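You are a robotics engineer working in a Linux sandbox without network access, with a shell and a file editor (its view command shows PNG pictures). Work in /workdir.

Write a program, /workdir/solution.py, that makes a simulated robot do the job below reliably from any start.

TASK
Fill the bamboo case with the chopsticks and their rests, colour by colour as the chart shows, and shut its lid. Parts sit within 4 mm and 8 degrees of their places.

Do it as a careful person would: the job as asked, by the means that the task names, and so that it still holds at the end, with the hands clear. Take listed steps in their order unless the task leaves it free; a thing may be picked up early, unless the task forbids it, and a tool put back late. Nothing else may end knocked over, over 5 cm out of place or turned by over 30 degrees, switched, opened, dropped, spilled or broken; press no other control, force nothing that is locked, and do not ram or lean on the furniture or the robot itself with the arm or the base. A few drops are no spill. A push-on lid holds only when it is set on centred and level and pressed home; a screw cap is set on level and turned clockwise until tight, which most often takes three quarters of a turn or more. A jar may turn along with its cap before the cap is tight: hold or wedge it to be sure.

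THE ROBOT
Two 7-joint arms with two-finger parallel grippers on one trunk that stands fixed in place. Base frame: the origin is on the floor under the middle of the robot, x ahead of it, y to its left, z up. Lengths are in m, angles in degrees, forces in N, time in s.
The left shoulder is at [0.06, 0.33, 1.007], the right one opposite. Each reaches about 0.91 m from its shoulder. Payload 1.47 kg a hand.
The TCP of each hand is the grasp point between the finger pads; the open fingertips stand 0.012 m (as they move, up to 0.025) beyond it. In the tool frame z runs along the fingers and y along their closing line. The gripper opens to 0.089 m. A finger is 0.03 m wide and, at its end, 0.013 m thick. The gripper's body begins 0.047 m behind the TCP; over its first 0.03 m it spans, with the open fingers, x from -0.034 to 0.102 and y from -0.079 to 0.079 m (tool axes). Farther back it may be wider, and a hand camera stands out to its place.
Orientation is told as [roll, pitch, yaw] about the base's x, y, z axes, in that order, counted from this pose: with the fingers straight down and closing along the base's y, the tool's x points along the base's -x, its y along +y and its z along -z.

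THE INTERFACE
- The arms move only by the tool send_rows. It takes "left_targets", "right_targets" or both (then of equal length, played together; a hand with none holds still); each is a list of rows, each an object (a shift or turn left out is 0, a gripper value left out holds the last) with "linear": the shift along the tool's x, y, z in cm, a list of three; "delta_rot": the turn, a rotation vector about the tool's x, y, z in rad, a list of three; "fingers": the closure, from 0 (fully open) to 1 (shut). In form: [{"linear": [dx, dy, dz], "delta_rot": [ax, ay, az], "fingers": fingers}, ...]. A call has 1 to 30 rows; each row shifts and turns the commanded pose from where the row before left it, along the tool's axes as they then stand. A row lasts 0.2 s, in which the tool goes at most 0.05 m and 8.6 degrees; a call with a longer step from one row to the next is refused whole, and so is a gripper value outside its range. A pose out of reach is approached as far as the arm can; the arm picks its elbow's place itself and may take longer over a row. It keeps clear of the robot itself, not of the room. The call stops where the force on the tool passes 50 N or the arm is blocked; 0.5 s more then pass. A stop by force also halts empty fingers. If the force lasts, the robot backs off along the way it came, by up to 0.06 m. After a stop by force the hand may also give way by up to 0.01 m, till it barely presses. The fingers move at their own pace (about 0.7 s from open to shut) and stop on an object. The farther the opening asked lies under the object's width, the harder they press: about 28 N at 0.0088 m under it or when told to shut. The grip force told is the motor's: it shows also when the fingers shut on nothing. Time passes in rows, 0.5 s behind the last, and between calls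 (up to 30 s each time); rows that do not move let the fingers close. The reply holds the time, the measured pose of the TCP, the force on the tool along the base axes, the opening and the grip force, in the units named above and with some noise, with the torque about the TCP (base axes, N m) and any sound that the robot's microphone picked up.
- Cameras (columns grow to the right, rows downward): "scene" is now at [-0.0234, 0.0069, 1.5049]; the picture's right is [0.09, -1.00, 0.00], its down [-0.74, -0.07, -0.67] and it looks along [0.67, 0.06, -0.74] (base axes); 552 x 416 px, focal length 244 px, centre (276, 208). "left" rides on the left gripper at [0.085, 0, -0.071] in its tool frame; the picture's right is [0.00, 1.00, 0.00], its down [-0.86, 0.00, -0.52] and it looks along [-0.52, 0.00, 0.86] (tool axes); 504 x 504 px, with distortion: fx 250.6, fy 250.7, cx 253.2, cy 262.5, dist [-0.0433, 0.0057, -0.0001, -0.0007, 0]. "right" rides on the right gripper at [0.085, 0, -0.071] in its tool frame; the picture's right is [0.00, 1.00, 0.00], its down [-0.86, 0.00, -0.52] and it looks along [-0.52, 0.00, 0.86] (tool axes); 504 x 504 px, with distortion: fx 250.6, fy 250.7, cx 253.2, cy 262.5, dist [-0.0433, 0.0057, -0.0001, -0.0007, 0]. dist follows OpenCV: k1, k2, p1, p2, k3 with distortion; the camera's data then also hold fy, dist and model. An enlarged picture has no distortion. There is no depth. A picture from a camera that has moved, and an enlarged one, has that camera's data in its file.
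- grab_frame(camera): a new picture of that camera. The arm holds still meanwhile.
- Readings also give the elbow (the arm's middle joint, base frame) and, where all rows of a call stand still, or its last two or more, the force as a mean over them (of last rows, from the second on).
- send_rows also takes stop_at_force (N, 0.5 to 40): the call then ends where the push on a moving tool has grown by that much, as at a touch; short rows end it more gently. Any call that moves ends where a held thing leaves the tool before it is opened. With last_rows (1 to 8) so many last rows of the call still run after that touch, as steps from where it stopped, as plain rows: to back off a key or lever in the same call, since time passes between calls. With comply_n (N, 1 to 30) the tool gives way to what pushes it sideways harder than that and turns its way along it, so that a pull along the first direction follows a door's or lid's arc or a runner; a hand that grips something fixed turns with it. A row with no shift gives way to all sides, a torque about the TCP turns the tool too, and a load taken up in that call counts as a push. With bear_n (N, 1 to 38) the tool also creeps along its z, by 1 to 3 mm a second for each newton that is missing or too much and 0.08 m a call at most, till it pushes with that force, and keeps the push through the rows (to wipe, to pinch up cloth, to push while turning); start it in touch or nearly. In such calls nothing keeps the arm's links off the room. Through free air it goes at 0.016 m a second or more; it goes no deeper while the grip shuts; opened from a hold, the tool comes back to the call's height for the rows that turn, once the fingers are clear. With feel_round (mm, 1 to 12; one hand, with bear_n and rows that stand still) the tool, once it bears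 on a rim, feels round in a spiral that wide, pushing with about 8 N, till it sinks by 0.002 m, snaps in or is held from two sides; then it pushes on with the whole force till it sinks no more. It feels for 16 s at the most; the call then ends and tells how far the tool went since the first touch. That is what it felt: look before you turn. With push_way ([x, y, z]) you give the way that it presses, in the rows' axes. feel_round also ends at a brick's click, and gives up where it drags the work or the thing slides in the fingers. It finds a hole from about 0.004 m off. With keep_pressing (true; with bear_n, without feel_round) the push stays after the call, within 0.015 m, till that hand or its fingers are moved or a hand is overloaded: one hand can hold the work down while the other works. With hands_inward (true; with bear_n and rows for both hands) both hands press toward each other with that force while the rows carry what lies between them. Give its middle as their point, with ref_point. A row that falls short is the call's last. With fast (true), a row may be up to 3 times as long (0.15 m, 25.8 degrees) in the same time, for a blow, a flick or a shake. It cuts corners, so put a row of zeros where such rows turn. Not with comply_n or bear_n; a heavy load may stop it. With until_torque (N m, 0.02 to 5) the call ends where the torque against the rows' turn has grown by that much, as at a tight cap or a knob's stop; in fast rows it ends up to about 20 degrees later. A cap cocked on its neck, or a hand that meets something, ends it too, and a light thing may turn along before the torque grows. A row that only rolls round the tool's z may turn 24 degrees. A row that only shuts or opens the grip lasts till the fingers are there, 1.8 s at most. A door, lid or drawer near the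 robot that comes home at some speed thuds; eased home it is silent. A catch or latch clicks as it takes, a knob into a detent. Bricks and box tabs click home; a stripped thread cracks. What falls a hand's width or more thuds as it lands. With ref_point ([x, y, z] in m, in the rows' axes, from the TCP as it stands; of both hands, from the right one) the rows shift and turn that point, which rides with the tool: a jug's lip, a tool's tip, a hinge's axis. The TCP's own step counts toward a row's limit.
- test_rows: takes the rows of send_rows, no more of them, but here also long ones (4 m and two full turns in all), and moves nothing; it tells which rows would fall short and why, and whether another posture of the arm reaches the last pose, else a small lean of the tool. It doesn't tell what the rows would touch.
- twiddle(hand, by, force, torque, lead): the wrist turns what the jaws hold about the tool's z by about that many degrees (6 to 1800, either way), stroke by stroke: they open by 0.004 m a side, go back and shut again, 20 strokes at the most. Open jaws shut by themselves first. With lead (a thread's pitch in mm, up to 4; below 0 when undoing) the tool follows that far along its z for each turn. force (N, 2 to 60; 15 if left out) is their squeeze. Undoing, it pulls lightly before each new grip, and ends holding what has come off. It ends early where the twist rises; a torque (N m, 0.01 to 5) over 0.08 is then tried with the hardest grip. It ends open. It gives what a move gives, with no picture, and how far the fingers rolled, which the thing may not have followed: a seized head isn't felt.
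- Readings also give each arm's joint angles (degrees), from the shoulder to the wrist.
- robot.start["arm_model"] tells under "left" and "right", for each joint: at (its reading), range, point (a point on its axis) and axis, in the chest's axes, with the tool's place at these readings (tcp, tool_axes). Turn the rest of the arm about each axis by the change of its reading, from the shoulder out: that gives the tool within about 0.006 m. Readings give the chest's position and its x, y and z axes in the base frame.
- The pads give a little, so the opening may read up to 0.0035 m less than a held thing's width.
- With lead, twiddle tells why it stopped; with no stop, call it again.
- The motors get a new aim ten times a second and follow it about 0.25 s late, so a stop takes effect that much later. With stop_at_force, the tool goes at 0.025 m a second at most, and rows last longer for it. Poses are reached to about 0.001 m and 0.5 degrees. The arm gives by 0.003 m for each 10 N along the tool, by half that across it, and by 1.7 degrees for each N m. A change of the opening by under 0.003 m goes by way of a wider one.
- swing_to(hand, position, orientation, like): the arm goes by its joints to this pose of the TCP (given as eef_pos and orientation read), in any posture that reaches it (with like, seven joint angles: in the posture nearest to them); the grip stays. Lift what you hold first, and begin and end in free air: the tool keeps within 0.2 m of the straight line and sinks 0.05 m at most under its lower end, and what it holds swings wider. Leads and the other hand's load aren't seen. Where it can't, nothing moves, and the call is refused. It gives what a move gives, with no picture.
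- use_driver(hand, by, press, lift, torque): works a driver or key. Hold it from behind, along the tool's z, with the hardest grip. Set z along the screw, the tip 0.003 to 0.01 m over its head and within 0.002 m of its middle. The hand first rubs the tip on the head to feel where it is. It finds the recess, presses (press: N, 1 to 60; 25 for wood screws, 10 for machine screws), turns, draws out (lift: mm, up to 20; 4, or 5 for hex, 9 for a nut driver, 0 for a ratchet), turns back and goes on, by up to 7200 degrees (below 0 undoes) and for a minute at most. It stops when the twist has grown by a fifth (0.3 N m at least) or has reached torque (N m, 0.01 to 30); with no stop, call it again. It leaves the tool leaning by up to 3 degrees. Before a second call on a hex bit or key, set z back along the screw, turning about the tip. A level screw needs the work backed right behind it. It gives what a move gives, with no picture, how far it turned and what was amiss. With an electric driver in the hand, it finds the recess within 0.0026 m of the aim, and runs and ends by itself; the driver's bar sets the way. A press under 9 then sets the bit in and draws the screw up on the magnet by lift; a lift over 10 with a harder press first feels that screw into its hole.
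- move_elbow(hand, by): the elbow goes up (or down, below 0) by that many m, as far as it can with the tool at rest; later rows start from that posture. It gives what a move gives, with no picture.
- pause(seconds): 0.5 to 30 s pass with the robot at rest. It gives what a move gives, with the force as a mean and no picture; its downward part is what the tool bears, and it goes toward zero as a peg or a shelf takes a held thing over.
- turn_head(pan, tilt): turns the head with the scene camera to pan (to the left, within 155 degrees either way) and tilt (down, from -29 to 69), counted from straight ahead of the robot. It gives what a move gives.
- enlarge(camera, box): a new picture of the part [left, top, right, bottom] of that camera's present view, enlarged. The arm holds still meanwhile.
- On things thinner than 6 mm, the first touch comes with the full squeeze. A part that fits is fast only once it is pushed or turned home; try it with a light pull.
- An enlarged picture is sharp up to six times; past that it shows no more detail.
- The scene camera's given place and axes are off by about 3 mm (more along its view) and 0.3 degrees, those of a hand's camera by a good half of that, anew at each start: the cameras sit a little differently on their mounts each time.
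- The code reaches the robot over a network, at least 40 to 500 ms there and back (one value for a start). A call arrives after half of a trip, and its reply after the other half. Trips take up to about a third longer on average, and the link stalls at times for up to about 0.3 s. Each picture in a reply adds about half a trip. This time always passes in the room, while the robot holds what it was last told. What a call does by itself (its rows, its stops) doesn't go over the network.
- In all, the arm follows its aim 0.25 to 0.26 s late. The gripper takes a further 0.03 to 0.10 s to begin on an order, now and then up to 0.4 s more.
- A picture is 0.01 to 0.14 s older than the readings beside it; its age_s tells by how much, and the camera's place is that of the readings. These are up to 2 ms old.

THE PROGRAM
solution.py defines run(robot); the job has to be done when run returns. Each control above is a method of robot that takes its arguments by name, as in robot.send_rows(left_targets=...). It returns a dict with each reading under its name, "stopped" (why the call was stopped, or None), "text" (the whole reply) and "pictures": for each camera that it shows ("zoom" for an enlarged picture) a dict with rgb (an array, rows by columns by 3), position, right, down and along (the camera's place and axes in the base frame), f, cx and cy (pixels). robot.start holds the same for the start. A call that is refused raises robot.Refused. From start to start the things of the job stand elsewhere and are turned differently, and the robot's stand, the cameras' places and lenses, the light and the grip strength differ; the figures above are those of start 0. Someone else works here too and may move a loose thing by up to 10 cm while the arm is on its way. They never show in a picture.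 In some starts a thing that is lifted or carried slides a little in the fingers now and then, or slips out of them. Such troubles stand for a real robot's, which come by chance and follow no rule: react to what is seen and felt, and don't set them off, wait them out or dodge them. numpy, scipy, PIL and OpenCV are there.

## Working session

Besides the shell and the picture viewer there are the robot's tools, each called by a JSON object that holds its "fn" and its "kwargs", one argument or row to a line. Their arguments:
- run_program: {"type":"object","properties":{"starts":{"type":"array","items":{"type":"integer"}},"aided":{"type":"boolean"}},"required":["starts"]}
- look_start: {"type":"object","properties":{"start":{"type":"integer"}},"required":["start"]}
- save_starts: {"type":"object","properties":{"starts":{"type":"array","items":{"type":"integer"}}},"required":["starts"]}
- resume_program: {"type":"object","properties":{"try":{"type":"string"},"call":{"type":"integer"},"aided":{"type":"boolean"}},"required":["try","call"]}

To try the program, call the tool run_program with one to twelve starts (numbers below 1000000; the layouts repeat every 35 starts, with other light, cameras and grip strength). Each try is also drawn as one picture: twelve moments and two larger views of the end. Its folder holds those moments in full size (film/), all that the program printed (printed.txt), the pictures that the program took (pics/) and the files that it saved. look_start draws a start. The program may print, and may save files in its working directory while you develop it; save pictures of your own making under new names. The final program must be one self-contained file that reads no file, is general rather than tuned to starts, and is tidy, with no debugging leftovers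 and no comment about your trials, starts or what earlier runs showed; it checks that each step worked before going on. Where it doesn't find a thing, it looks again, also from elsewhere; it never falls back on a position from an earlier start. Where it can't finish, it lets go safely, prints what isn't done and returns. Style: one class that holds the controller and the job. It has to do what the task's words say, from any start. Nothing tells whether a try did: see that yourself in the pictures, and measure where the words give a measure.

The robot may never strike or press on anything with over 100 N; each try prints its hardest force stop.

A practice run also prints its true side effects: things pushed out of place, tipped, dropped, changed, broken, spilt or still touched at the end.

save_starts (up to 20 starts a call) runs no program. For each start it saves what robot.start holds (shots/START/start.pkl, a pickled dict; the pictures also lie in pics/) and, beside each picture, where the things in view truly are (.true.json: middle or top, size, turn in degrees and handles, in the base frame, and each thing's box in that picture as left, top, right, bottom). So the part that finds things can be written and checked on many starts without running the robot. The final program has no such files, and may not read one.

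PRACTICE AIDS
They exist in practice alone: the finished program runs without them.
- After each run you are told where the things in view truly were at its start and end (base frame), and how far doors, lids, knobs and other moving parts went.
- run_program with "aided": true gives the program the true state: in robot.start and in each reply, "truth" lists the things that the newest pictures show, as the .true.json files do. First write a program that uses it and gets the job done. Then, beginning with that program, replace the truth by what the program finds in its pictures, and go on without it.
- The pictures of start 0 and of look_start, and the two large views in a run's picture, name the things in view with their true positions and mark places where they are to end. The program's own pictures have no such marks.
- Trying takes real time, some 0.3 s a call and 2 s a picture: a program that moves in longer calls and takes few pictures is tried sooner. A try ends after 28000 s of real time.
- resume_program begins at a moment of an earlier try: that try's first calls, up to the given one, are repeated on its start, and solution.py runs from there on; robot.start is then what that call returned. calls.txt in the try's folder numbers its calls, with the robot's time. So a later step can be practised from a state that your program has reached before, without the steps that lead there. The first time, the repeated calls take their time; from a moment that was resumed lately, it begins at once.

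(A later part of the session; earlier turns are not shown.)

```bash
cd /workdir && cat src/a_head.py src/b_motion.py
```

```text
"""Packs a bamboo gift case with chopsticks and rests as its chart shows, and shuts the lid."""
from collections import Counter
from contextlib import suppress
from functools import partial, reduce
from itertools import groupby, islice, product
from types import SimpleNamespace as Record

import cv2
import numpy as np
from scipy.sparse.csgraph import dijkstra
from scipy.spatial.distance import cdist
from scipy.spatial.transform import Rotation

MM = 0.001
UP = np.array([0.0, 0.0, 1.0])
FINGERS_DOWN = np.diag([-1.0, 1.0, -1.0])
HANDS = {"left": 1, "right": -1}
COLOURS = ("red", "yellow", "green", "blue", "black")

# The arm and its gripper.
UPPER_ARM, FOREARM, FOREARM_KINK = 0.2977, 0.3512, np.radians(12.7)
WRIST_BACK, WRIST_OFFSET = 0.2468, 0.076
FULL_OPENING, WIDE = 0.0888, 0.08
HAND_CAMERA = np.array([0.085, 0.0, -0.071])
PARKED_JOINTS, READY_JOINTS = [-40, -25, 0, 127, 0, 77, -40], [-17, 18, 0, 80, 0, 82, -17]
MOUNT_LEEWAY = (0.003,) * 3 + (0.005,) * 3
HAND_BOXES = MM * np.array([        # x, y, z ranges in tool axes: housing, plug, camera, flange
    [-34, 34, -54, 54, -155, -46], [-56, -30, -20, 20, -120, -78],
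    [30, 110, -17, 17, -125, -62], [-42, 42, -50, 50, -230, -150]])

# The case, in its own axes: u from the pockets to the coloured ends, v toward the hinge, z up.
HALF_U, HALF_V, WALL, RIM, FLOOR = 0.153, 0.107, 0.006, 0.0268, 0.0055
DIVIDER_U, DIVIDER_TOP, RAILS_U, TEETH_TOP = -0.0844, 0.0248, (-0.042, 0.108), 0.024
POCKET_U, POCKET_HALF, POCKET_TOP = -0.1168, (0.0233, 0.00925), 0.0095
ROW_PITCH, PAIR_HALF, STICK_U, STICK_Z = 0.038, 0.008, 0.0328, 0.018
HINGE_V, HINGE_Z, LID_LENGTH, LID_THICK, LID_FRAME = 0.1076, 0.0276, 0.213, 0.006, 0.02
LID_OPEN, LID_SHUT = 120.0, 2.0
CASE_BOX = np.array([[-HALF_U, -HALF_V, -1.0], [HALF_U, HALF_V, 1.0]])
CASE_BOXES = np.array(
    [[u - 0.003, u + 0.003, -HALF_V, HALF_V, 0, top] for u, top in (
        (0.003 - HALF_U, RIM), (HALF_U - 0.003, RIM), (DIVIDER_U, DIVIDER_TOP),
        (RAILS_U[0], TEETH_TOP), (RAILS_U[1], TEETH_TOP))]
    + [[-HALF_U, HALF_U, v - 0.003, v + 0.003, 0, RIM] for v in (0.003 - HALF_V, HALF_V - 0.003)]
    + [[u - 0.0035, u + 0.0035, -HALF_V, HALF_V, 0, POCKET_TOP] for u in (POCKET_U - 0.0268, POCKET_U + 0.0268)]
    + [[-HALF_U, DIVIDER_U, v - 0.00975, v + 0.00975, 0, POCKET_TOP] for v in ROW_PITCH * np.arange(-2.5, 3)])
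LID_BOX = np.array([[-HALF_U, HALF_U, -LID_LENGTH, 0, 0, LID_THICK]])
LID_BARS = np.array([[u, u + LID_FRAME, -LID_LENGTH, 0, 0, LID_THICK] for u in (-HALF_U, HALF_U - LID_FRAME)]
                    + [[-HALF_U, HALF_U, y - LID_FRAME, y, 0, LID_THICK] for y in (0, LID_FRAME - LID_LENGTH)])

# The parts. A chopstick's x runs toward its coloured end, a rest's z toward its saddle.
STICK_HALF, BAND_START, BUTT_RADIUS, POINT_RADIUS = 0.1125, 0.0525, 0.0036, 0.0017
REST_HALF, SADDLE, REST_ROLLS = np.array([0.022, 0.008, 0.0085]), 0.004, (0, 90, 180, 270)
RACK_RAIL, CHART_MIDDLE = 0.074, 0.115

# The ways of working.
LID_REACH, WEDGE, NOTCH, SLIDE, STICK_DIP, PATIENCE = 0.009, 52.0, 0.007, 0.038, 0.0278, 3000
POCKET_TRIES = MM * np.array([(0, 0, 0), (1.7, 0, 0), (-1.7, 0, 0), (0, 1.3, 0), (0, -1.3, 0),
                              (3.4, 0, 0), (-3.4, 0, 0)])

# Patterns as seen from above: a colour, a stroke (x, y to x, y in mm) that has it, and strokes beside it that don't.
CASE_PATTERN = [("wood", (-140, -104, 140, -104), (-140, -140, 140, -140), (-10, -70, 80, -70)),
                ("wood", (-10, 104, 80, 104), (-10, 65, 80, 65)), ("wood", (150, -95, 150, 95), (190, -95, 190, 95)),
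                ("wood", (108, -80, 108, 80), (70, -80, 70, 80)), ("wood", (-42, -80, -42, 80), (0, -80, 0, 80)),
                ("wood", (-84, -80, -84, 80), (0, -80, 0, 80)), ("wood", (-150, -95, -150, 95), (-190, -95, -190, 95))]
STICK_PATTERN = [(None, (58, 0, 106, 0), (58, 8, 106, 8), (58, -8, 106, -8)), (None, (96, 0, 108, 0), (120, 0, 130, 0)),
                 (None, (56, 0, 68, 0), (32, 0, 44, 0)),
                 ("wood", (-100, 0, 45, 0), (-100, 8, 45, 8), (-100, -8, 45, -8))]
REST_PATTERN = [(None, (-17, side * 4, 17, side * 4), (-17, side * 18, 17, side * 18)) for side in (-1, 1)]
REST_PATTERN += [(None, (end * 15, -4, end * 15, 4), (end * 33, -4, end * 33, 4)) for end in (-1, 1)]
DOUBTFUL = 0.7
COARSE, FINE = (0.02, 0.012, 0.008), (0.005, 0.003, 0.002, 0.001, 0.001)


def unit(v):
    v = np.asarray(v, float)
    return v / (np.linalg.norm(v, axis=-1, keepdims=True) + 1e-12)


def turn(axis, degrees):
    """The rotation about an axis, given as a vector or as one of "x", "y", "z"."""
    axis = np.eye(3)["xyz".index(axis)] if isinstance(axis, str) else unit(axis)
    return cv2.Rodrigues(axis * np.radians(degrees))[0]


def rotvec(R):
    return Rotation.from_matrix(R).as_rotvec()


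def angle_between(A, B):
    return np.degrees(np.arccos(np.clip((np.trace(A.T @ B) - 1) / 2, -1, 1)))


def level_axes(direction):
    """Axes with x along the direction and z as nearly upward as that allows."""
    x = unit(direction)
    y = unit(np.cross(UP, x))
    return np.stack([x, y, np.cross(x, y)], 1)


def is_askew(part):
    """Whether it is a rest that lies on none of its long faces."""
    return part.kind == "rest" and part.pose[1][2, 2] < 0.9999


def line(a, b, step):
    a, b = np.asarray(a, float), np.asarray(b, float)
    return np.linspace(a, b, int(np.linalg.norm(b - a) / step) + 2)


def stick_radius(x):
    return np.interp(x, [-STICK_HALF, BAND_START], [POINT_RADIUS, BUTT_RADIUS])


def fingertip(opening):
    """How far the fingertips stand beyond the TCP: they swing on 55 mm links."""
    return np.sqrt(0.055 ** 2 - (opening / 2 - 0.009) ** 2) - 0.0298


def box_distance(points, low, high):
    d = np.maximum(low - points, points - high)
    return np.linalg.norm(np.maximum(d, 0), axis=-1) + np.minimum(d.max(-1), 0)


def crosses(points, eye, boxes):
    """Whether a box stands between each point and the eye."""
    way = (eye - points)[:, None] + 1e-12
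    a, b = (boxes[:, ::2] - points[:, None]) / way, (boxes[:, 1::2] - points[:, None]) / way
    enter, leave = np.minimum(a, b).max(2), np.maximum(a, b).min(2)
    return (leave > np.maximum(enter, 0) + 0.001).any(1)


def segment_distance(points, a, b):
    t = np.clip((points - a) @ (b - a) / ((b - a) @ (b - a) + 1e-12), 0, 1)
    return np.linalg.norm(points - a - t[..., None] * (b - a), axis=-1)


class CasePacker:
    """Controller and job. A pose is a pair (position, axes) in the base frame."""

    def __init__(self, robot):
        self.robot = robot
        self.reading = robot.start
        chest = np.array(robot.start["chest position"])
        self.shoulder = {h: chest + robot.start["arm_model"][h]["point"][0] for h in HANDS}
        self.aim = {h: self.pose(h) for h in HANDS}
        self.held = dict.fromkeys(HANDS)
        self.mounts = {camera: np.zeros(6) for camera in ("scene", *HANDS)}
        self.table = None
        self.case = None
        self.lid_angle = LID_OPEN
        self.home = None
        self.far_edge = None
        self.fixtures = []
        self.vacated = []
        self.racked = []
        self.slots = []
        self.parts = [Record(number=number, kind=kind, colour=colour, pose=None, roll=0, shaken=False,
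                             in_hand=None, mirages=[], failures=Counter())
                      for number, (kind, colour) in enumerate(product(("chopstick", "chopstick", "rest"), COLOURS))]

    # ------------------------------------------------------------------ moving the arms

    def pose(self, hand):
        turned = Rotation.from_euler("xyz", self.reading[hand + "_orientation"], degrees=True)
        return np.array(self.reading[hand + "_eef_pos"]), turned.as_matrix() @ FINGERS_DOWN

    def opening(self, hand):
        return self.reading[hand + "_grip_width"]

    @staticmethod
    def rows(start, path, step, degrees):
        """Rows that lead from the start through the poses of the path."""
        rows = []
        p, R = start
        for q, S in path:
            spin = rotvec(R.T @ S)
            count = int(max(np.linalg.norm(q - p) / step, np.degrees(np.linalg.norm(spin)) / degrees)) + 1
            for _ in range(count):
                rows.append({"linear": (100 * R.T @ (q - p) / count).tolist(), "delta_rot": (spin / count).tolist()})
                R = R @ cv2.Rodrigues(spin / count)[0]
            p, R = q, S
        return rows

    def move(self, hand, path, step=0.04, opening=None, touch=None):
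        """Follows the path. Tells whether the hand came to its end."""
        rows = self.rows(self.aim[hand], path, step, 8.0) + [{"linear": [0.0, 0.0, 0.0]}]
        if opening is not None:
            rows[0]["fingers"] = float(np.clip(1 - opening / FULL_OPENING, 0, 1))
        options = {"stop_at_force": touch} if touch else {}
        for first in range(0, len(rows), 30):
            self.reading = self.robot.send_rows(**{hand + "_targets": rows[first:first + 30]}, **options)
            if self.reading["stopped"]:
                break
        (p, R), (q, S) = self.pose(hand), path[-1]
        miss = np.linalg.norm(p - q)
        arrived = not self.reading["stopped"] and miss < 0.01 and angle_between(R, S) < 2.5
        if not arrived and not touch: log('    MOVE FAILED', hand, self.reading['stopped'], np.round(1000 * (p - q), 1), '%.1f' % angle_between(R, S), self.reading[hand + '_joint angles'], self.reading[hand + '_contact_force'])
        if sound(self.reading): log('    SOUND', sound(self.reading))
        trust = 0.5 if arrived and miss < 0.0015 else 1.0
        self.aim[hand] = q + trust * (p - q), S @ cv2.Rodrigues(trust * rotvec(S.T @ R))[0]
        return arrived

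    def creep(self, hand, goal, way, touch, stages=(0.028, 0.012)):
        """Nears the goal along a line, in stages, till it touches. Gives the way still to go."""
        p, R = goal
        if all(self.move(hand, [(p + distance * way, R)], step=0.012) for distance in stages):
            self.move(hand, [goal], step=0.003, touch=touch)
        log('    creep', np.round(1000 * (self.pose(hand)[0] - p), 1), self.reading[hand + '_contact_force'], bool(self.reading['stopped']))
        return (self.pose(hand)[0] - p) @ way

    def glide(self, hand, shift, step=0.01, touch=None):
        p, R = self.aim[hand]
        return self.move(hand, [(p + shift, R)], step=step, touch=touch)

    def set_fingers(self, hand, opening):
        closure = float(np.clip(1 - opening / FULL_OPENING, 0, 1))
        self.reading = self.robot.send_rows(**{hand + "_targets": [{"fingers": closure}]})
        return self.opening(hand)

    # ------------------------------------------------------------------ what the arms can do

    def posture(self, hand, pose, reserve=1):
        """Wrist and elbow of the arm with its elbow up, and the strain (0 is easy) of that posture.
        None where the joints can't do it, or have less left than the reserve that plans keep."""
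        p, R = pose
        shoulder, z = self.shoulder[hand], R[:, 2]
        crown = p - WRIST_BACK * z
        forearm = crown - shoulder
        for i in range(3):
            inward = -unit(forearm - (forearm @ z) * z)
            wrist = crown + WRIST_OFFSET * inward
            span = np.linalg.norm(wrist - shoulder)
            if i == 0:
                stretch = span
                if stretch > 0.643 - 0.005 * reserve or stretch < 0.2:
                    return None
            along = (wrist - shoulder) / span
            above = unit(UP - along[2] * along)
            x = min((span ** 2 + UPPER_ARM ** 2 - FOREARM ** 2) / (2 * span), UPPER_ARM)
            rise = np.sqrt(UPPER_ARM ** 2 - x ** 2)
            slope = np.arctan2(rise, span - x) + FOREARM_KINK
            forearm = np.cos(slope) * along - np.sin(slope) * above
        bend = np.degrees(np.arccos(np.clip(forearm @ z, -1, 1)))
        twist = np.degrees(np.arccos(np.clip(inward @ R[:, 0], -1, 1)))
        if bend < 15 + 3 * reserve or twist < 19 + 3 * reserve or inward @ (crown - shoulder) > 0:
            return None
        strain = max(0, stretch - 0.61) / 0.03 + max(0, 50 - twist) / 25 + max(0, 30 - bend) / 12
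        return Record(crown=crown, wrist=wrist, elbow=shoulder + x * along + rise * above, strain=strain)

    def heading(self, hand, pose):
        """The tool's lean (a rotation vector) and its yaw, unwrapped so that the last joint can follow."""
        p, R = pose
        axis = np.cross(-UP, R[:, 2])
        lean = unit(axis) * np.arctan2(np.linalg.norm(axis), -R[2, 2])
        x = cv2.Rodrigues(-lean)[0] @ R[:, 0]
        reach = p - WRIST_BACK * R[:, 2] - self.shoulder[hand]
        bearing = np.degrees(np.arctan2(reach[1], reach[0]))
        return lean, bearing + (np.degrees(np.arctan2(-x[1], -x[0])) - bearing) % 360

    def blend(self, hand, a, b):
        """Poses from a to b, turning the way that keeps the last joint off its ends."""
        (lean_a, yaw_a), (lean_b, yaw_b) = self.heading(hand, a), self.heading(hand, b)
        turning = abs(yaw_b - yaw_a) + np.degrees(np.linalg.norm(lean_b - lean_a))
        count = int(max(np.linalg.norm(b[0] - a[0]) / 0.03, turning / 7.5)) + 1
        return [(a[0] + t * (b[0] - a[0]),
                 cv2.Rodrigues(lean_a + t * (lean_b - lean_a))[0]
                 @ turn("z", yaw_a + t * (yaw_b - yaw_a)) @ FINGERS_DOWN)
                for t in np.arange(1, count + 1) / count]

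    # ------------------------------------------------------------------ what stands in the way

    def from_case(self, points):
        p, R = self.case
        return p + np.asarray(points, float) @ R.T

    def to_case(self, points):
        p, R = self.case
        return (np.asarray(points, float) - p) @ R

    def in_case(self, point):
        return box_distance(self.to_case(point), *CASE_BOX) < 0

    @staticmethod
    def lid_point(u, radius, depth, degrees):
        """A point of the lid in the case's axes; depth counts from its inner face outward."""
        c, s = np.cos(np.radians(degrees)), np.sin(np.radians(degrees))
        return np.stack(np.broadcast_arrays(u, HINGE_V - radius * c + depth * s, HINGE_Z + radius * s + depth * c), -1)

    @staticmethod
    def balls(points, radius):
        points = np.asarray(points).reshape(-1, 3)
        return np.column_stack([points, np.broadcast_to(radius, len(points))])

    def part_balls(self, part, pose=None):
        p, R = pose or part.pose
        if part.kind == "chopstick":
            x = np.linspace(-STICK_HALF + 0.002, STICK_HALF - 0.002, 56)
            return self.balls(p + x[:, None] * R[:, 0], stick_radius(x))
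        grid = np.array(list(product(np.linspace(-1, 1, 9), (-1, 0, 1), (-1, 0, 1))))
        return self.balls(p + (grid * (REST_HALF - 0.002)) @ R.T, 0.002)

    def lid_balls(self, degrees, step=0.008):
        r = LID_THICK / 2
        u, radius = np.meshgrid(line([r - HALF_U], [HALF_U - r], step), line([r], [LID_LENGTH - r], step))
        return self.balls(self.from_case(self.lid_point(u, radius, r, degrees)), r)

    def obstacles(self, without=None, lid=True):
        """Everything known on the table, as balls (x, y, z, radius)."""
        r = 0.001
        bars = [(side * (HALF_U - WALL / 2), RIM) for side in (-1, 1)]
        bars += [(DIVIDER_U, DIVIDER_TOP)] + [(u, TEETH_TOP) for u in RAILS_U]
        edges = [line((u + e, -HALF_V, top - r), (u + e, HALF_V, top - r), 0.004)
                 for u, top in bars for e in (-0.002, 0.002)]
        edges += [line((-HALF_U, side * v, RIM - r), (HALF_U, side * v, RIM - r), 0.004)
                  for side in (-1, 1) for v in (HALF_V - r, HALF_V - WALL + r)]
        balls = [self.balls(self.from_case(np.vstack(edges)), r)] + self.fixtures
        balls += [self.part_balls(part) for part in self.parts if part is not without and part.pose]
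        return np.vstack(balls + ([self.lid_balls(self.lid_angle)] if lid else []))

    def ground(self, points):
        """The height of the table, or of the case's floor, under the points."""
        u, v, _ = self.to_case(points).T
        inside = (abs(u) < HALF_U) & (abs(v) < HALF_V)
        return self.table + np.where(inside, np.where(u < DIVIDER_U, POCKET_TOP, FLOOR), 0.0)

    @staticmethod
    def finger_distance(local, opening, solid):
        """Distances of points, given in tool axes, from the two fingers and, if solid, the gap between them."""
        tip = fingertip(opening)
        folded = np.column_stack([abs(local[:, :2]), local[:, 2]])
        thickness = 0.010 + np.clip(0.25 * (tip - local[:, 2]), 0, 0.0033)
        high = np.column_stack(np.broadcast_arrays(0.0155, opening / 2 + thickness, tip))
        return box_distance(folded, np.array([-1, -1 if solid else opening / 2, -0.05]), high)

    def headroom(self, pose, opening):
        """How high the fingertips stand over the ground."""
        p, R = pose
        corners = [(x, y * (opening / 2 + 0.010), fingertip(opening)) for x in (-0.0145, 0.0145) for y in (-1, 1)]
        corners = p + np.array(corners) @ R.T
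        return (corners[:, 2] - self.ground(corners)).min()

    def clearance(self, hand, pose, opening, balls, moving=False):
        """The least room round the fingers and, less a margin, the arm. On the move, the hand's load counts too."""
        p, R = pose
        arm = self.posture(hand, pose, reserve=0)
        if arm is None:
            return -1.0
        tip = fingertip(opening)
        room = self.headroom(pose, opening) + 0.001
        boxes = np.vstack([HAND_BOXES, [-0.014, 0.014, -opening / 2 - 0.039, opening / 2 + 0.039, -0.05, tip - 0.038]])
        low, high = boxes[:, ::2], boxes[:, 1::2]
        room = min(room, p[2] + np.minimum(low * R[2], high * R[2]).sum(1).min() - self.table - 0.012)
        local = (balls[:, :3] - p) @ R
        near = (local[:, 0] ** 2 + local[:, 1] ** 2 < 0.17 ** 2) & (local[:, 2] < 0.1)
        if near.any():
            points, radii = local[near], balls[near, 3]
            room = min(room, (self.finger_distance(points, opening, moving) - radii).min())
            back = points[:, 2] < 0.02
            if back.any():
                room = min(room, (box_distance(points[back, None], low, high).min(1) - radii[back]).min() - 0.005)
            if moving and self.held[hand]:
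                a, b, radius = self.load(self.held[hand])
                room = min(room, (segment_distance(points, a, b) - radii).min() - radius)
        tall = balls[balls[:, 2] > min(arm.crown[2], arm.wrist[2]) - 0.13]
        if len(tall):
            links = ((arm.crown, arm.crown - 0.02 * R[:, 2], 0.062), (arm.crown, arm.wrist, 0.062),
                     (arm.wrist, arm.elbow, 0.07))
            for a, b, radius in links:
                room = min(room, (segment_distance(tall[:, :3], a, b) - tall[:, 3]).min() - radius - 0.008)
        return min(room, min(arm.crown[2], arm.wrist[2]) - self.table - 0.1)

    def vias(self, hand, poses, wide):
        """Poses round the given ones by which a way might lead: higher, nearer the shoulder and, if wide, aside."""
        u, v, _ = self.case[1].T
        for p, R in poses:
            home = unit((self.shoulder[hand] - p) * [1, 1, 0])
            shifts = [pull * home for pull in (0.0, 0.07, 0.16)]
            shifts += [0.26 * home] + [size * way for size in (0.04, 0.12) for way in (u, -u, v, -v)] if wide else []
            turns = [R, poses[0][1], poses[-1][1], turn("z", self.heading(hand, (p, R))[1]) @ FINGERS_DOWN]
            for shift, way, rise, S in product(shifts, (UP, -R[:, 2]), (0.0, 0.05, 0.11, 0.19), turns):
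                yield p + rise * way + shift, S

    def route(self, hand, start, goal, opening, wide=False):
        """A short and free path between two poses, or None. A load is kept well over the table."""
        def room(pose):
            return self.clearance(hand, pose, opening, balls, moving=True)

        def need(pose):
            eased = [least + 0.1 * np.linalg.norm(pose[0] - p) + 0.00005 * angle_between(pose[1], R)
                     for (p, R), least in ends]
            return min(0.005 if wide else 0.012, *eased)

        def free(a, b):
            path = self.blend(hand, a, b)
            return all(room(pose) >= need(pose) for pose in path[2::4] + path[::4] + path[1::2])

        balls = self.obstacles(without=self.held[hand])
        if room(goal) < -0.001:
            return None
        ends = [(pose, max(-0.004, room(pose) - 0.002)) for pose in (start, goal)]
        direct = self.blend(hand, start, goal)
        if free(start, goal):
            return direct
        nodes, corner = [start, goal], np.minimum(start[0], goal[0])
        for via in self.vias(hand, (start, direct[len(direct) // 2], goal), wide):
            fresh = all(np.linalg.norm(via[0] - q) > 0.025 or angle_between(via[1], S) > 10 for q, S in nodes)
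            if fresh and via[0][2] >= corner[2] - 0.01 and room(via) >= need(via) + 0.003:
                nodes.append(via)
        headings = [self.heading(hand, node) for node in nodes]
        places = np.array([np.r_[p, 0.1 * lean, 0.001 * yaw] for (p, _), (lean, yaw) in zip(nodes, headings)])
        overhang = (corner[0] - places[:, 0]).clip(0) * bool(self.held[hand])
        lengths = cdist(places, places)
        lengths += 20 * wide * lengths ** 2 + 0.02 + overhang + overhang[:, None]
        checked = set()
        lengths[0, 1] = lengths[1, 0] = np.inf
        for _ in range(1500):
            before = dijkstra(lengths, indices=1, return_predecessors=True)[1]
            if before[0] < 0:
                break
            chain = [0]
            while chain[-1] != 1:
                chain.append(before[chain[-1]])
            for i, k in zip(chain, chain[1:]):
                if (i, k) not in checked and not free(nodes[i], nodes[k]):
                    lengths[i, k] = lengths[k, i] = np.inf
                    break
                checked.add((i, k))
            else:
                return [pose for i, k in zip(chain, chain[1:]) for pose in self.blend(hand, nodes[i], nodes[k])]
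        return None if wide else self.route(hand, start, goal, opening, wide=True)

    def in_reach(self, hand, path):
        """Whether the robot expects the arm to follow the path, from the posture that it is in."""
        rows = self.rows(self.aim[hand], path[::-(len(path) // 29 + 1)][::-1], 2.0, 181.0)
        with suppress(self.robot.Refused):
            text = self.robot.test_rows(**{hand + "_targets": rows})["text"]
            if "fall short" in text: log('    OUT OF REACH', len(rows), text, self.reading[hand + '_joint angles'], '%.3f' % self.droop(hand))
            return "fall short" not in text
        return False

    def travel(self, hand, goal, opening=None):
        """Takes the hand round the obstacles to the goal, where its fingers have this opening.
        Tells whether it came there."""
        if not np.allclose(goal[0], self.parking(hand)[0]):
            if not all(self.park(other) for other in HANDS if other != hand):
                return False
            if self.is_parked(hand):
                self.swing(hand, self.shoulder[hand] + [0.5, 0.15 * HANDS[hand], 0.07], READY_JOINTS)
        if opening and opening < self.opening(hand) - 0.001:
            self.set_fingers(hand, opening)
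        path = self.route(hand, self.aim[hand], goal, self.opening(hand))
        if path is None: log('    NO ROUTE', hand, self.aim[hand][0], goal[0])
        if path is None or not (self.in_reach(hand, path) or self.lift_elbow(hand) and self.in_reach(hand, path)):
            return False
        if not self.move(hand, path):
            if self.reading["stopped"] and "left the tool" not in self.reading["stopped"]:
                raise InterruptedError("the %s hand bumped into something" % hand)
            return False
        if opening and opening > self.opening(hand) + 0.001:
            self.set_fingers(hand, opening)
        return True

    def parking(self, hand):
        return self.shoulder[hand] + [0.27, 0.23 * HANDS[hand], 0.04], turn("z", 180.0) @ FINGERS_DOWN

    def is_parked(self, hand):
        return np.linalg.norm(self.aim[hand][0] - self.parking(hand)[0]) < 0.02

    def swing(self, hand, position, joints):
        """A move by the joints, high over the table, that leaves the arm in a known posture."""
        with suppress(self.robot.Refused):
            self.reading = self.robot.swing_to(hand=hand, position=position.tolist(), orientation=[0.0, 0.0, 180.0],
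                                               like=joints)
            self.aim[hand] = self.pose(hand)
            log('    swung', self.reading[hand + '_joint angles'], '%.3f' % self.droop(hand), self.reading['stopped'])

    def droop(self, hand):
        """How much lower the elbow hangs than the plans take it to."""
        arm = self.posture(hand, self.aim[hand], reserve=0)
        return arm.elbow[2] - self.reading[hand + "_elbow"][2] if arm else 0.0

    def lift_elbow(self, hand):
        """Lifts the elbow if it hangs low. Tells whether it did."""
        droop = float(self.droop(hand))
        if droop > 0.02:
            with suppress(self.robot.Refused):
                self.reading = self.robot.move_elbow(hand=hand, by=droop)
                log('    elbow', '%.3f -> %.3f' % (droop, self.droop(hand)))
                return True
        return False

    def park(self, hand):
        """Takes the empty hand to the side and brings its arm back to the easy posture. Tells whether it is there."""
        p, _ = goal = self.parking(hand)
        for _ in range(4):
            if self.is_parked(hand) or self.travel(hand, goal):
                break
            self.move(hand, [self.backed(self.aim[hand], 0.03, 0.06)], touch=15)
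        strayed = abs(np.subtract(self.reading[hand + "_joint angles"], PARKED_JOINTS)).max() > 45
        if (strayed or not self.is_parked(hand)) and self.aim[hand][0][2] > p[2] - 0.02:
            self.swing(hand, p, PARKED_JOINTS)
        return self.is_parked(hand)

    def unfold(self, hand):
        """The first move: to the side, while the last joint turns toward the middle of its range."""
        (p, R), (q, S) = self.aim[hand], self.parking(hand)
        yaw = self.heading(hand, (p, R))[1]
        joint = HANDS[hand] * self.reading[hand + "_joint angles"][6]
        start = yaw + 360 * round((joint + 180 - yaw) / 360)
        path = [(p + min(1.0, 1.5 * t) * (q - p), turn("z", t * (180 - start)) @ R) for t in np.linspace(0.04, 1, 25)]
        self.move(hand, path + [(q, S)])
        self.lift_elbow(hand)
        log('unfolded', hand, self.reading[hand + "_joint angles"], '%.3f' % self.droop(hand))

    def viewpoints(self, hand, target, distance, leans):
        """Free poses from which the hand's camera looks at the target."""
        balls, poses, (hinge, lid) = self.obstacles(), [], self.lid_pose(self.lid_angle)
        around = target + 0.06 * np.array(list(product((-1, 0, 1), (-1, 0, 1), (0.5,))))
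        for (lean, bearing), yaw in product([(0, 0)] + list(product(leans, range(0, 360, 45))), range(0, 360, 30)):
            sight = turn("z", bearing) @ turn("y", lean) @ turn("z", yaw - bearing) @ FINGERS_DOWN
            R = sight @ turn("y", 21)
            eye = target - distance * sight[:, 2]
            pose = eye - R @ HAND_CAMERA, R
            arm = self.posture(hand, pose)
            if arm and arm.strain < 0.7 and self.clearance(hand, pose, WIDE, balls, moving=True) > 0.03:
                hidden = crosses((around - hinge) @ lid, (eye - hinge) @ lid, LID_BOX).mean()
                poses.append(Record(pose=pose, eye=eye, yaw=self.heading(hand, pose)[1], lean=lean, hidden=hidden))
        return [spot for spot in poses if spot.hidden < min(other.hidden for other in poses) + 0.25]
```

```bash
cd /workdir && cat src/c_plan.py src/d_act.py
```

```text
    # ------------------------------------------------------------------ choosing grips

    @staticmethod
    def load(part):
        """The held part as a thick segment in tool axes."""
        p, R = part.in_hand
        half, radius = (STICK_HALF, BUTT_RADIUS) if part.kind == "chopstick" else (0.016, 0.012)
        return p - half * R[:, 0], p + half * R[:, 0], radius

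    def grips(self, part):
        """Ways to hold the part, cheapest first: the tool's pose in the part's axes, and the width there."""
        sides, pitches = (0, 180), (0, -10, 10, -20, 20, -30, 30)
        if part.kind == "chopstick":
            spots = (-0.045, -0.025, 0.0, 0.025, 0.045)
            grips = [self.stick_grip(part, *way) for way in product(sides, pitches, spots)]
        elif is_askew(part):
            spots = (0.0, -0.012, 0.012, -0.022, 0.022)
            grips = [self.side_grip(*way, 0.02) for way in product(sides, range(-45, 46, 15), spots)]
        else:
            grips = [self.side_grip(*way) for way in product(sides, pitches, (0.0, -0.015, 0.015))]
            leans, spots = (0, -15, 15, -30, 30, -45, 45), (0.0, -0.005, 0.005, -0.01, 0.01)
            grips += [self.end_grip(*way) for way in product((90, -90), leans, spots)]
        return sorted(grips, key=lambda grip: grip.cost)

    @staticmethod
    def grip(name, R, tips, width, cost):
        return Record(name=name, pose=(tips - fingertip(width) * R[:, 2], R), width=width, cost=cost)

    def stick_grip(self, part, side, pitch, spot):
        """The pads hold a tapered stick with their corners toward the butt: these have to reach under its axis."""
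        R = turn("y", pitch) @ turn("z", side) @ FINGERS_DOWN
        slant, rise = abs(R[0, 2]), max(R[0, 2], 0.0)
        centre = part.pose[0] + spot * part.pose[1][:, 0]
        deepest = min(0.004 + 0.003 * slant + 0.02 * rise, 0.009)
        depth = np.clip(centre[2] - self.ground([centre])[0] - 0.0008, 0.0015, deepest)
        cost = (pitch / 18) ** 2 + ((spot - 0.01) / 0.045) ** 2 + 4 * (rise > 0.1 and depth - 0.0285 * rise < 0.002)
        tips = np.array([spot, 0, 0.014 * slant - depth])
        return self.grip((side, spot), R, tips, 2 * float(stick_radius(spot)), cost)

    def side_grip(self, side, pitch, spot, width=2 * REST_HALF[1]):
        R = turn("y", pitch) @ turn("z", side) @ FINGERS_DOWN
        tips = np.array([spot - 0.012 * R[0, 2], 0, 0.014 * abs(R[0, 2]) - 0.0015])
        return self.grip((side, spot), R, tips, width, (pitch / 18) ** 2 + 400 * abs(spot))

    def end_grip(self, side, lean, spot=0.0):
        """A grip on a rest's two ends. The fingers don't fit into a pocket that way."""
        R = turn("x", lean) @ turn("z", side) @ FINGERS_DOWN
        tips = np.array([0, spot, 0.0145 * abs(R[1, 2]) - 0.006])
        return self.grip("ends", R, tips, 2 * REST_HALF[0], 4 + (lean / 30) ** 2 + 400 * abs(spot))

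    @staticmethod
    def hand_pose(part_pose, grip, roll=0.0):
        (p, R), (q, S) = part_pose, grip.pose
        R = R @ turn("x", roll)
        return p + R @ q, R @ S

    @staticmethod
    def backed(pose, distance, rise=0.0):
        return pose[0] - distance * pose[1][:, 2] + rise * UP, pose[1]

    def best_pick(self, hand, part, grip, balls):
        """The easiest way to take the part with this grip: a round stick, or a rest that lies askew, at any roll."""
        best = None
        any_roll = part.kind == "chopstick" or is_askew(part)
        for roll in (0, -10, 10, -20, 20, -27, 27, -34, 34, -41, 41) if any_roll else (0,):
            cost = (roll / 20) ** 2
            pose = self.hand_pose(part.pose, grip, roll)
            lifted = self.backed(pose, 0.0, 0.012)
            stations = [pose, lifted, self.backed(lifted, 0.04), self.backed(pose, 0.06)]
            arms = [self.posture(hand, station) for station in stations]
            if None in arms or (best and cost + arms[0].strain >= best.cost):
                continue
            for gap, price in ((0.010, 0.0), (0.006, 0.7), (0.0035, 2.5)):
                opening = grip.width + gap
                room = self.clearance(hand, pose, opening, balls)
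                if room > 0.0008:
                    room = min([room] + [self.clearance(hand, station, opening, balls) for station in stations[1:]])
                total = cost + price + arms[0].strain + max(0, 0.003 - room) / 0.001
                if room > 0.0008 and (best is None or total < best.cost):
                    best = Record(roll=roll, opening=opening, cost=total)
                if room > 0.003:
                    break
        return best

    def best_drop(self, hand, part, grip, seat, balls):
        """The gentlest way to let the part go at its seat: its roll there, and its height over the seat."""
        stick = part.kind == "chopstick"
        rolls = (0, -7, 7, -14, 14, -21, 21, -28, 28) if stick else (0, -4, 4, -8, 8, -11, 11)
        heights = (0.001, 0.0025, 0.004, 0.0055, 0.007) if stick else (0.0,)
        opening = grip.width + 0.0035
        best = None
        for flip, roll in product((0,) if stick else (0, 180), rolls):
            cost = (roll / (25 if stick else 4)) ** 2
            base = seat[0] + (0 if stick else REST_HALF[1] * abs(np.sin(np.radians(roll)))) * UP
            pose = self.hand_pose((base, seat[1] @ turn("z", flip)), grip, roll)
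            stations = pose, self.backed(pose, 0, 0.03), self.backed(pose, 0.05)
            arms = [self.posture(hand, station) for station in stations]
            if None in arms:
                continue
            for height in heights:
                total = cost + arms[0].strain + height / 0.002
                if best and total >= best.cost:
                    break
                room = self.clearance(hand, self.backed(pose, 0, height), opening, balls)
                total += max(0, 0.002 - room) / 0.0005
                if room > 0.0002 and (best is None or total < best.cost):
                    best = Record(pose=(base + height * UP, seat[1] @ turn("z", flip)), roll=roll, cost=total)
        return best

    def plan_transfer(self, part, seat, picks, enough=0.0):
        """The best plan, or the first that is good enough, to take the part to the seat with one hand.
        picks keeps what is known of the ways to take the part where it lies."""
        balls = self.obstacles(without=part)
        there = self.part_balls(part, seat)
        for other in self.parts:
            if other is not part and other.pose and cdist(there[:, :3], self.part_balls(other)[:, :3]).min() < 0.005:
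                return None
        best = None
        for index, (grip, hand) in enumerate(product(self.grips(part), HANDS)):
            if best and best.cost < max(grip.cost + 0.5, enough):
                break
            if index not in picks:
                picks[index] = self.best_pick(hand, part, grip, balls)
            drop = picks[index] and self.best_drop(hand, part, grip, seat, balls)
            if drop:
                cost = grip.cost + picks[index].cost + drop.cost + 1.5 * part.failures[hand, grip.name]
                if best is None or cost < best.cost:
                    best = Record(part=part, hand=hand, grip=grip, pick=picks[index], seat=seat, drop=drop, cost=cost)
        return best

    def plan_righting(self, part):
        """A plan that takes a toppled rest by its ends and gives it most of a quarter turn toward upright."""
        p, R = part.pose
        balls = self.obstacles(without=part)
        senses = {90: (-1,), 180: (-1, 1), 270: (1,)}[part.roll]
        swings = (80, 40), (80, 25), (80, 55), (65, 20), (65, 45), (65, 5), (65, 60)
        for (swing, lean), sense, side, hand in product(swings, senses, (90, -90), HANDS):
            grip = self.end_grip(side, -sense * lean)
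            drop = Record(pose=(p + 0.004 * UP, R @ turn("x", sense * swing)), roll=0)
            pick = Record(roll=0, opening=grip.width + 0.008)
            poses = [self.backed(self.hand_pose(pose, grip), distance)
                     for pose in (part.pose, drop.pose) for distance in (0, 0.06)]
            if all(self.clearance(hand, pose, pick.opening, balls) > 0.001 and self.posture(hand, pose)
                   for pose in poses):
                return Record(part=part, hand=hand, grip=grip, pick=pick, seat=None, drop=drop, cost=9)
        return None

    def stopovers(self, part):
        """Free places where a part may be set down on its way."""
        empty = [slot for slot in self.slots[::-1] if not slot.part]
        places = [self.seat(slot) for slot in empty if slot.kind == part.kind and not part.roll]
        if part.kind == "rest":
            floor = [self.from_case([u, slot.v, FLOOR + REST_HALF[2]])
                     for slot in empty if slot.kind == "rest" for u in (0.0, 0.06)]
            places = [(p, turn("z", yaw)) for p in self.vacated + floor for yaw in (0, 90, 45, 135)] + places
        return places + [pose for pose in self.racked if part.kind == "chopstick"]

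    def plan_next(self, part, seat):
        """The next step that brings the part nearer to its seat: straight there, upright, or to a stopover."""
        def onward(picks, enough):
            return self.plan_righting(part) if part.roll else self.plan_transfer(part, seat, picks, enough)

        picks, here = {}, part.pose
        plan = None if is_askew(part) else onward(picks, 0.0)
        for stop in [] if plan else self.stopovers(part):
            first = self.plan_transfer(part, stop, picks, np.inf)
            part.pose = stop
            possible = first and onward({}, np.inf)
            part.pose = here
            if possible:
                return self.plan_transfer(part, stop, picks)
        return plan

    def plan_room(self, part, slot):
        """A small slide of the case over free table after which the part can be brought to its slot, or None."""
        p, R = here = self.case
        things = np.vstack(self.fixtures + [self.part_balls(other) for other in self.loose_parts() if other.pose])
        for way in (0, -1, 0), (1, -1, 0), (-1, -1, 0), (1, 0, 0), (-1, 0, 0):
            shift = self.home + SLIDE * R @ unit(way) - p
            self.place_case((p + shift, R))
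            ahead = (things[:, :3] - p) @ shift > 0
            gaps = box_distance(self.to_case(things[ahead, :3]), *CASE_BOX)
            free = np.linalg.norm(shift) > 0.01 and gaps.min(initial=1) > 0.015
            possible = free and self.plan_next(part, self.seat(slot))
            self.place_case(here)
            if possible:
                return shift
        return None

    def plan_clearing(self, part, slot):
        """A plan that takes a chopstick which hems the part in out of the case and back to a rack, or None."""
        for stick in self.parts:
            if stick is part or stick.kind != "chopstick" or not stick.pose or not self.in_case(stick.pose[0]):
                continue
            near = cdist(self.part_balls(part)[:, :3], self.part_balls(stick)[:, :3]).min() < 0.025
            here, stick.pose = stick.pose, None
            helps = near and self.plan_next(part, self.seat(slot))
            stick.pose, picks = here, {}
            plans = [plan for stop in self.racked if helps and (plan := self.plan_transfer(stick, stop, picks))]
            if plans:
                return min(plans, key=lambda plan: plan.cost)
        return None

    def seat(self, slot):
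        place = (STICK_U, slot.v, STICK_Z) if slot.kind == "chopstick" else (POCKET_U, slot.v, FLOOR + REST_HALF[2])
        return self.from_case(place), self.case[1]

    # ------------------------------------------------------------------ taking and putting down

    def examine(self, hand, part, poses, opening=None):
        """Looks at the part from the poses and notes how it lies. Tells whether it is where it was thought to be."""
        p, R = part.pose
        pictures = [self.snap(hand) for pose in poses if pose is not None and self.travel(hand, pose, opening)][::-1]
        if not pictures:
            return False
        if self.in_case(p) and not self.track_case(pictures[::-1]):
            self.regain_case()
            return False
        result = self.fit_part(part, pictures, part.pose, (0.007,) + FINE)
        if result.share < 0.75:
            result = max(result, self.best_stance(part, pictures, part.pose), key=lambda result: result.share)
        newest = self.match(pictures[:1], partial(self.part_outline, part), result.pose)
        log('    examine', part.colour, part.kind, '%.2f %.2f' % (result.share, newest), part.roll, np.round(1000 * (result.pose[0] - p) @ R, 1), np.round(np.degrees(rotvec(R.T @ result.pose[1])), 1), self.err(part, result.pose))
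        if result.share > 0.55 and newest > 0.3:
            part.pose = result.pose
        elif not any(self.spot_part(part, some, p, 0.15, 0.65) for some in (pictures, pictures[:1])):
            part.mirages.append((p, R))
            return False
        return np.linalg.norm(part.pose[0] - p) < 0.006 and abs(part.pose[1][:, 0] @ R[:, 0]) > 0.99

    def aside(self, hand, part, hover, opening):
        """A pose beside the hover from which the part is well seen at another angle."""
        (p, R), balls = hover, self.obstacles()
        back = -0.04 if part.kind == "chopstick" and part.pose[1][:, 0] @ R[:, 0] < 0 else 0.0
        sides = sorted((-1, 1), key=lambda side: -side * R[2, 1])
        shifts = [(x, side * y, z) for y, z in ((0.06, -0.025), (0.04, -0.04), (0.06, 0.0))
                  for x in (back, 0.0) for side in sides]
        for x, y, z in shifts + [(-0.05, 0, -0.03), (0.04, 0, -0.04), (0, 0, -0.06)]:
            pose = p + R @ [x, y, z], R
            if self.clearance(hand, pose, opening, balls) > 0.008:
                return pose
        return None

    def holds(self, hand):
        return self.opening(hand) > 0.002

    def take(self, plan):
        """Looks closely at the part, grips it and lifts it. Tells whether the hand holds it."""
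        part, hand, grip, opening = plan.part, plan.hand, plan.grip, plan.pick.opening
        hover = self.backed(self.hand_pose(part.pose, grip, plan.pick.roll), 0.05)
        part.failures[hand, grip.name] += 1
        facing = part.pose[1][:, 0]
        if is_askew(part):
            self.travel(hand, hover, opening)
        elif not self.examine(hand, part, [self.aside(hand, part, hover, opening), hover], opening):
            return False
        if part.pose[1][:, 0] @ facing < 0 or np.linalg.norm(self.aim[hand][0] - hover[0]) > 0.01:
            return False
        pose = self.hand_pose(part.pose, grip, plan.pick.roll)
        pose = self.backed(pose, 0.0, max(0.0, 0.0003 - self.headroom(pose, grip.width)))
        short = self.creep(hand, pose, -pose[1][:, 2], touch=5)
        width = self.set_fingers(hand, 0.0) if short < 0.004 else 0.0
        log('    gripped %.4f of %.4f' % (width, grip.width), self.reading[hand + '_contact_force'])
        if abs(width - grip.width) < 0.0035 + 0.1 * grip.width and self.holds(hand):
            p, R = self.pose(hand)
            S = R.T @ part.pose[1] @ turn("x", plan.pick.roll)
            if grip.name != "ends":
                S = cv2.Rodrigues(np.cross(S[:, 0], unit(S[:, 0] * [1, 0, 1])))[0] @ S
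            part.in_hand = R.T @ (part.pose[0] - p) * [1, 0, 1], S
            plan.origin, self.held[hand], part.shaken = self.aim[hand], part, True
            lifted = self.backed(self.aim[hand], 0.0, 0.012)
            self.move(hand, [lifted, self.backed(lifted, 0.02), self.backed(lifted, 0.04)], step=0.007)
            log('    lifted', self.opening(hand), self.reading[hand + '_contact_force'])
            if self.holds(hand):
                self.note_vacancy(part)
                return True
        self.let_go(hand, opening)
        return False

    def note_vacancy(self, part):
        if not self.in_case(part.pose[0]):
            if part.kind == "rest":
                self.vacated.append(part.pose[0])
            elif self.is_racked(part):
                self.racked.append(part.pose)

    def is_racked(self, part):
        p, R = part.pose
        return part.kind == "chopstick" and abs(p[2] - self.table - STICK_Z) < 0.004 and abs(R[2, 0]) < 0.02

    def let_go(self, hand, opening):
        self.held[hand] = None
        self.set_fingers(hand, opening)
        self.move(hand, [self.backed(self.aim[hand], 0.05)], step=0.012)

    def carried(self, hand):
        """The pose of the part in this hand."""
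        (p, R), (q, S) = self.pose(hand), self.held[hand].in_hand
        return p + R @ q, R @ S

    def lower_stick(self, hand, goal, height):
        """Dips the butt under the rim and draws it to the end wall, so that the point clears the divider."""
        (p, R), along = goal, self.case[1][:, 0]
        dipped = p + (self.table + STICK_DIP - height) * UP
        self.creep(hand, (dipped - 0.0015 * along, R), UP, touch=8, stages=(0.01,))
        self.move(hand, [(dipped + 0.0017 * along, R), (p + 0.0008 * along, R)], step=0.002, touch=8)
        log('    lowered', np.round(1000 * (self.pose(hand)[0] - p) @ self.case[1], 1), self.reading[hand + '_contact_force'], bool(self.reading['stopped']))

    def lower_rest(self, hand, goal):
        """Feels round for the pocket. A rest that has slid in the fingers is in it where it goes clearly deepest."""
        def feel(offset):
            if shorts:
                self.glide(hand, 0.006 * UP)
            return self.creep(hand, (goal[0] + self.case[1] @ offset, goal[1]), UP, touch=3, stages=(0.012,))

        shorts = []
        for offset in POCKET_TRIES:
            shorts.append(feel(offset))
            if shorts[-1] < 0.002 or not self.holds(hand):
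                return
            if np.ptp(shorts) > 0.003:
                break
        best = np.flatnonzero(np.array(shorts) < min(shorts) + 0.001)[0]
        if best < len(shorts) - 1:
            feel(POCKET_TRIES[best])

    def put(self, plan):
        """Carries the part to its seat and lets it go there. Tells whether it came so far."""
        part, hand, drop = plan.part, plan.hand, plan.drop
        in_case, origin, toppled = self.in_case(drop.pose[0]), part.pose, bool(part.roll) or is_askew(part)
        anchor = self.to_case(drop.pose[0]), self.case[1].T @ drop.pose[1]

        def goal(rise=0.0):
            p, R = (self.from_case(anchor[0]), self.case[1] @ anchor[1]) if in_case else drop.pose
            R = R @ turn("x", drop.roll) @ part.in_hand[1].T
            return p - R @ part.in_hand[0] + rise * UP, R

        case_stands = True
        for _ in range(4):
            if not self.travel(hand, goal(0.03)) or not self.holds(hand):
                break
            part.pose = self.carried(hand)
            if not in_case:
                self.creep(hand, goal(), UP, touch=3, stages=(0.012,))
                break
            case_stands = self.track_case([self.snap(hand)]) or self.track_case([self.snap(hand)], FINE, 0.003)
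            if not case_stands:
                break
            if np.linalg.norm(goal(0.03)[0] - self.aim[hand][0]) < 0.008:
                self.move(hand, [goal(0.022)], step=0.01)
                if part.kind == "chopstick":
                    self.lower_stick(hand, goal(), drop.pose[0][2])
                else:
                    self.lower_rest(hand, goal())
                break
        arrived = np.linalg.norm(self.pose(hand)[0] - goal()[0]) < 0.015
        if arrived:
            p, R = self.carried(hand)
            part.pose = np.r_[p[:2], (plan.seat or origin)[0][2]], level_axes(R[:, 0])
            part.shaken = toppled or not self.holds(hand)
            self.let_go(hand, plan.grip.width + 0.0035)
        elif self.holds(hand):
            part.pose = origin
            self.put_back(plan)
        else:
            log('    SLIPPED')
            part.pose = self.held[hand] = None
            self.set_fingers(hand, plan.pick.opening)
        if not case_stands:
            self.regain_case()
        return arrived

    def put_back(self, plan):
        """Sets a part that can't be delivered down where it was taken."""
        hand, pose = plan.hand, plan.origin
        log('    PUT BACK')
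        if self.travel(hand, self.backed(pose, 0.04, 0.012)):
            self.move(hand, [self.backed(pose, 0.0, 0.012), self.backed(pose, 0.0, 0.001)], step=0.01, touch=3)
            self.let_go(hand, plan.pick.opening)
        else:
            self.set_down(hand)

    def set_down(self, hand):
        """Lowers what the hand holds till it touches, and lets it go."""
        part = self.held[hand]
        if self.holds(hand):
            self.glide(hand, (self.table - self.carried(hand)[0][2]) * UP, touch=3)
        part.pose = None
        self.let_go(hand, self.opening(hand) + 0.006)

    def slide_case(self, shift):
        """Takes the case by its front wall and draws it over the table."""
        balls = self.obstacles()
        on_wall = abs(self.to_case(balls[:, :3])[:, 1] + HALF_V - WALL / 2) < 0.004
        balls = balls[~(on_wall & (balls[:, 2] < self.table + RIM))]
        for u, pitch, side, hand in product((0.0, 0.03, 0.06), (0, -20, 20), (0, 180), HANDS):
            R = self.case[1] @ turn("y", pitch) @ turn("z", side) @ FINGERS_DOWN
            pose = self.from_case([u, WALL / 2 - HALF_V, RIM - 0.007]) - fingertip(WALL) * R[:, 2], R
            arms = [self.posture(hand, station) for station in (pose, (pose[0] + shift, R))]
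            easy = None not in arms and max(arm.strain for arm in arms) < 0.5
            if easy and self.clearance(hand, pose, 0.014, balls) > 0.001:
                if not self.travel(hand, self.backed(pose, 0.05), opening=0.014):
                    continue
                if self.creep(hand, pose, -R[:, 2], touch=5) < 0.003 and self.set_fingers(hand, 0.0) > 0.002:
                    start = self.pose(hand)[0]
                    self.glide(hand, shift, step=0.004, touch=25)
                    log('    slid', np.round(1000 * (self.pose(hand)[0] - start), 1), self.reading[hand + '_contact_force'])
                    self.place_case((self.case[0] + (self.pose(hand)[0] - start) * [1, 1, 0], self.case[1]))
                self.let_go(hand, 0.014)
                self.regain_case()
                return
```

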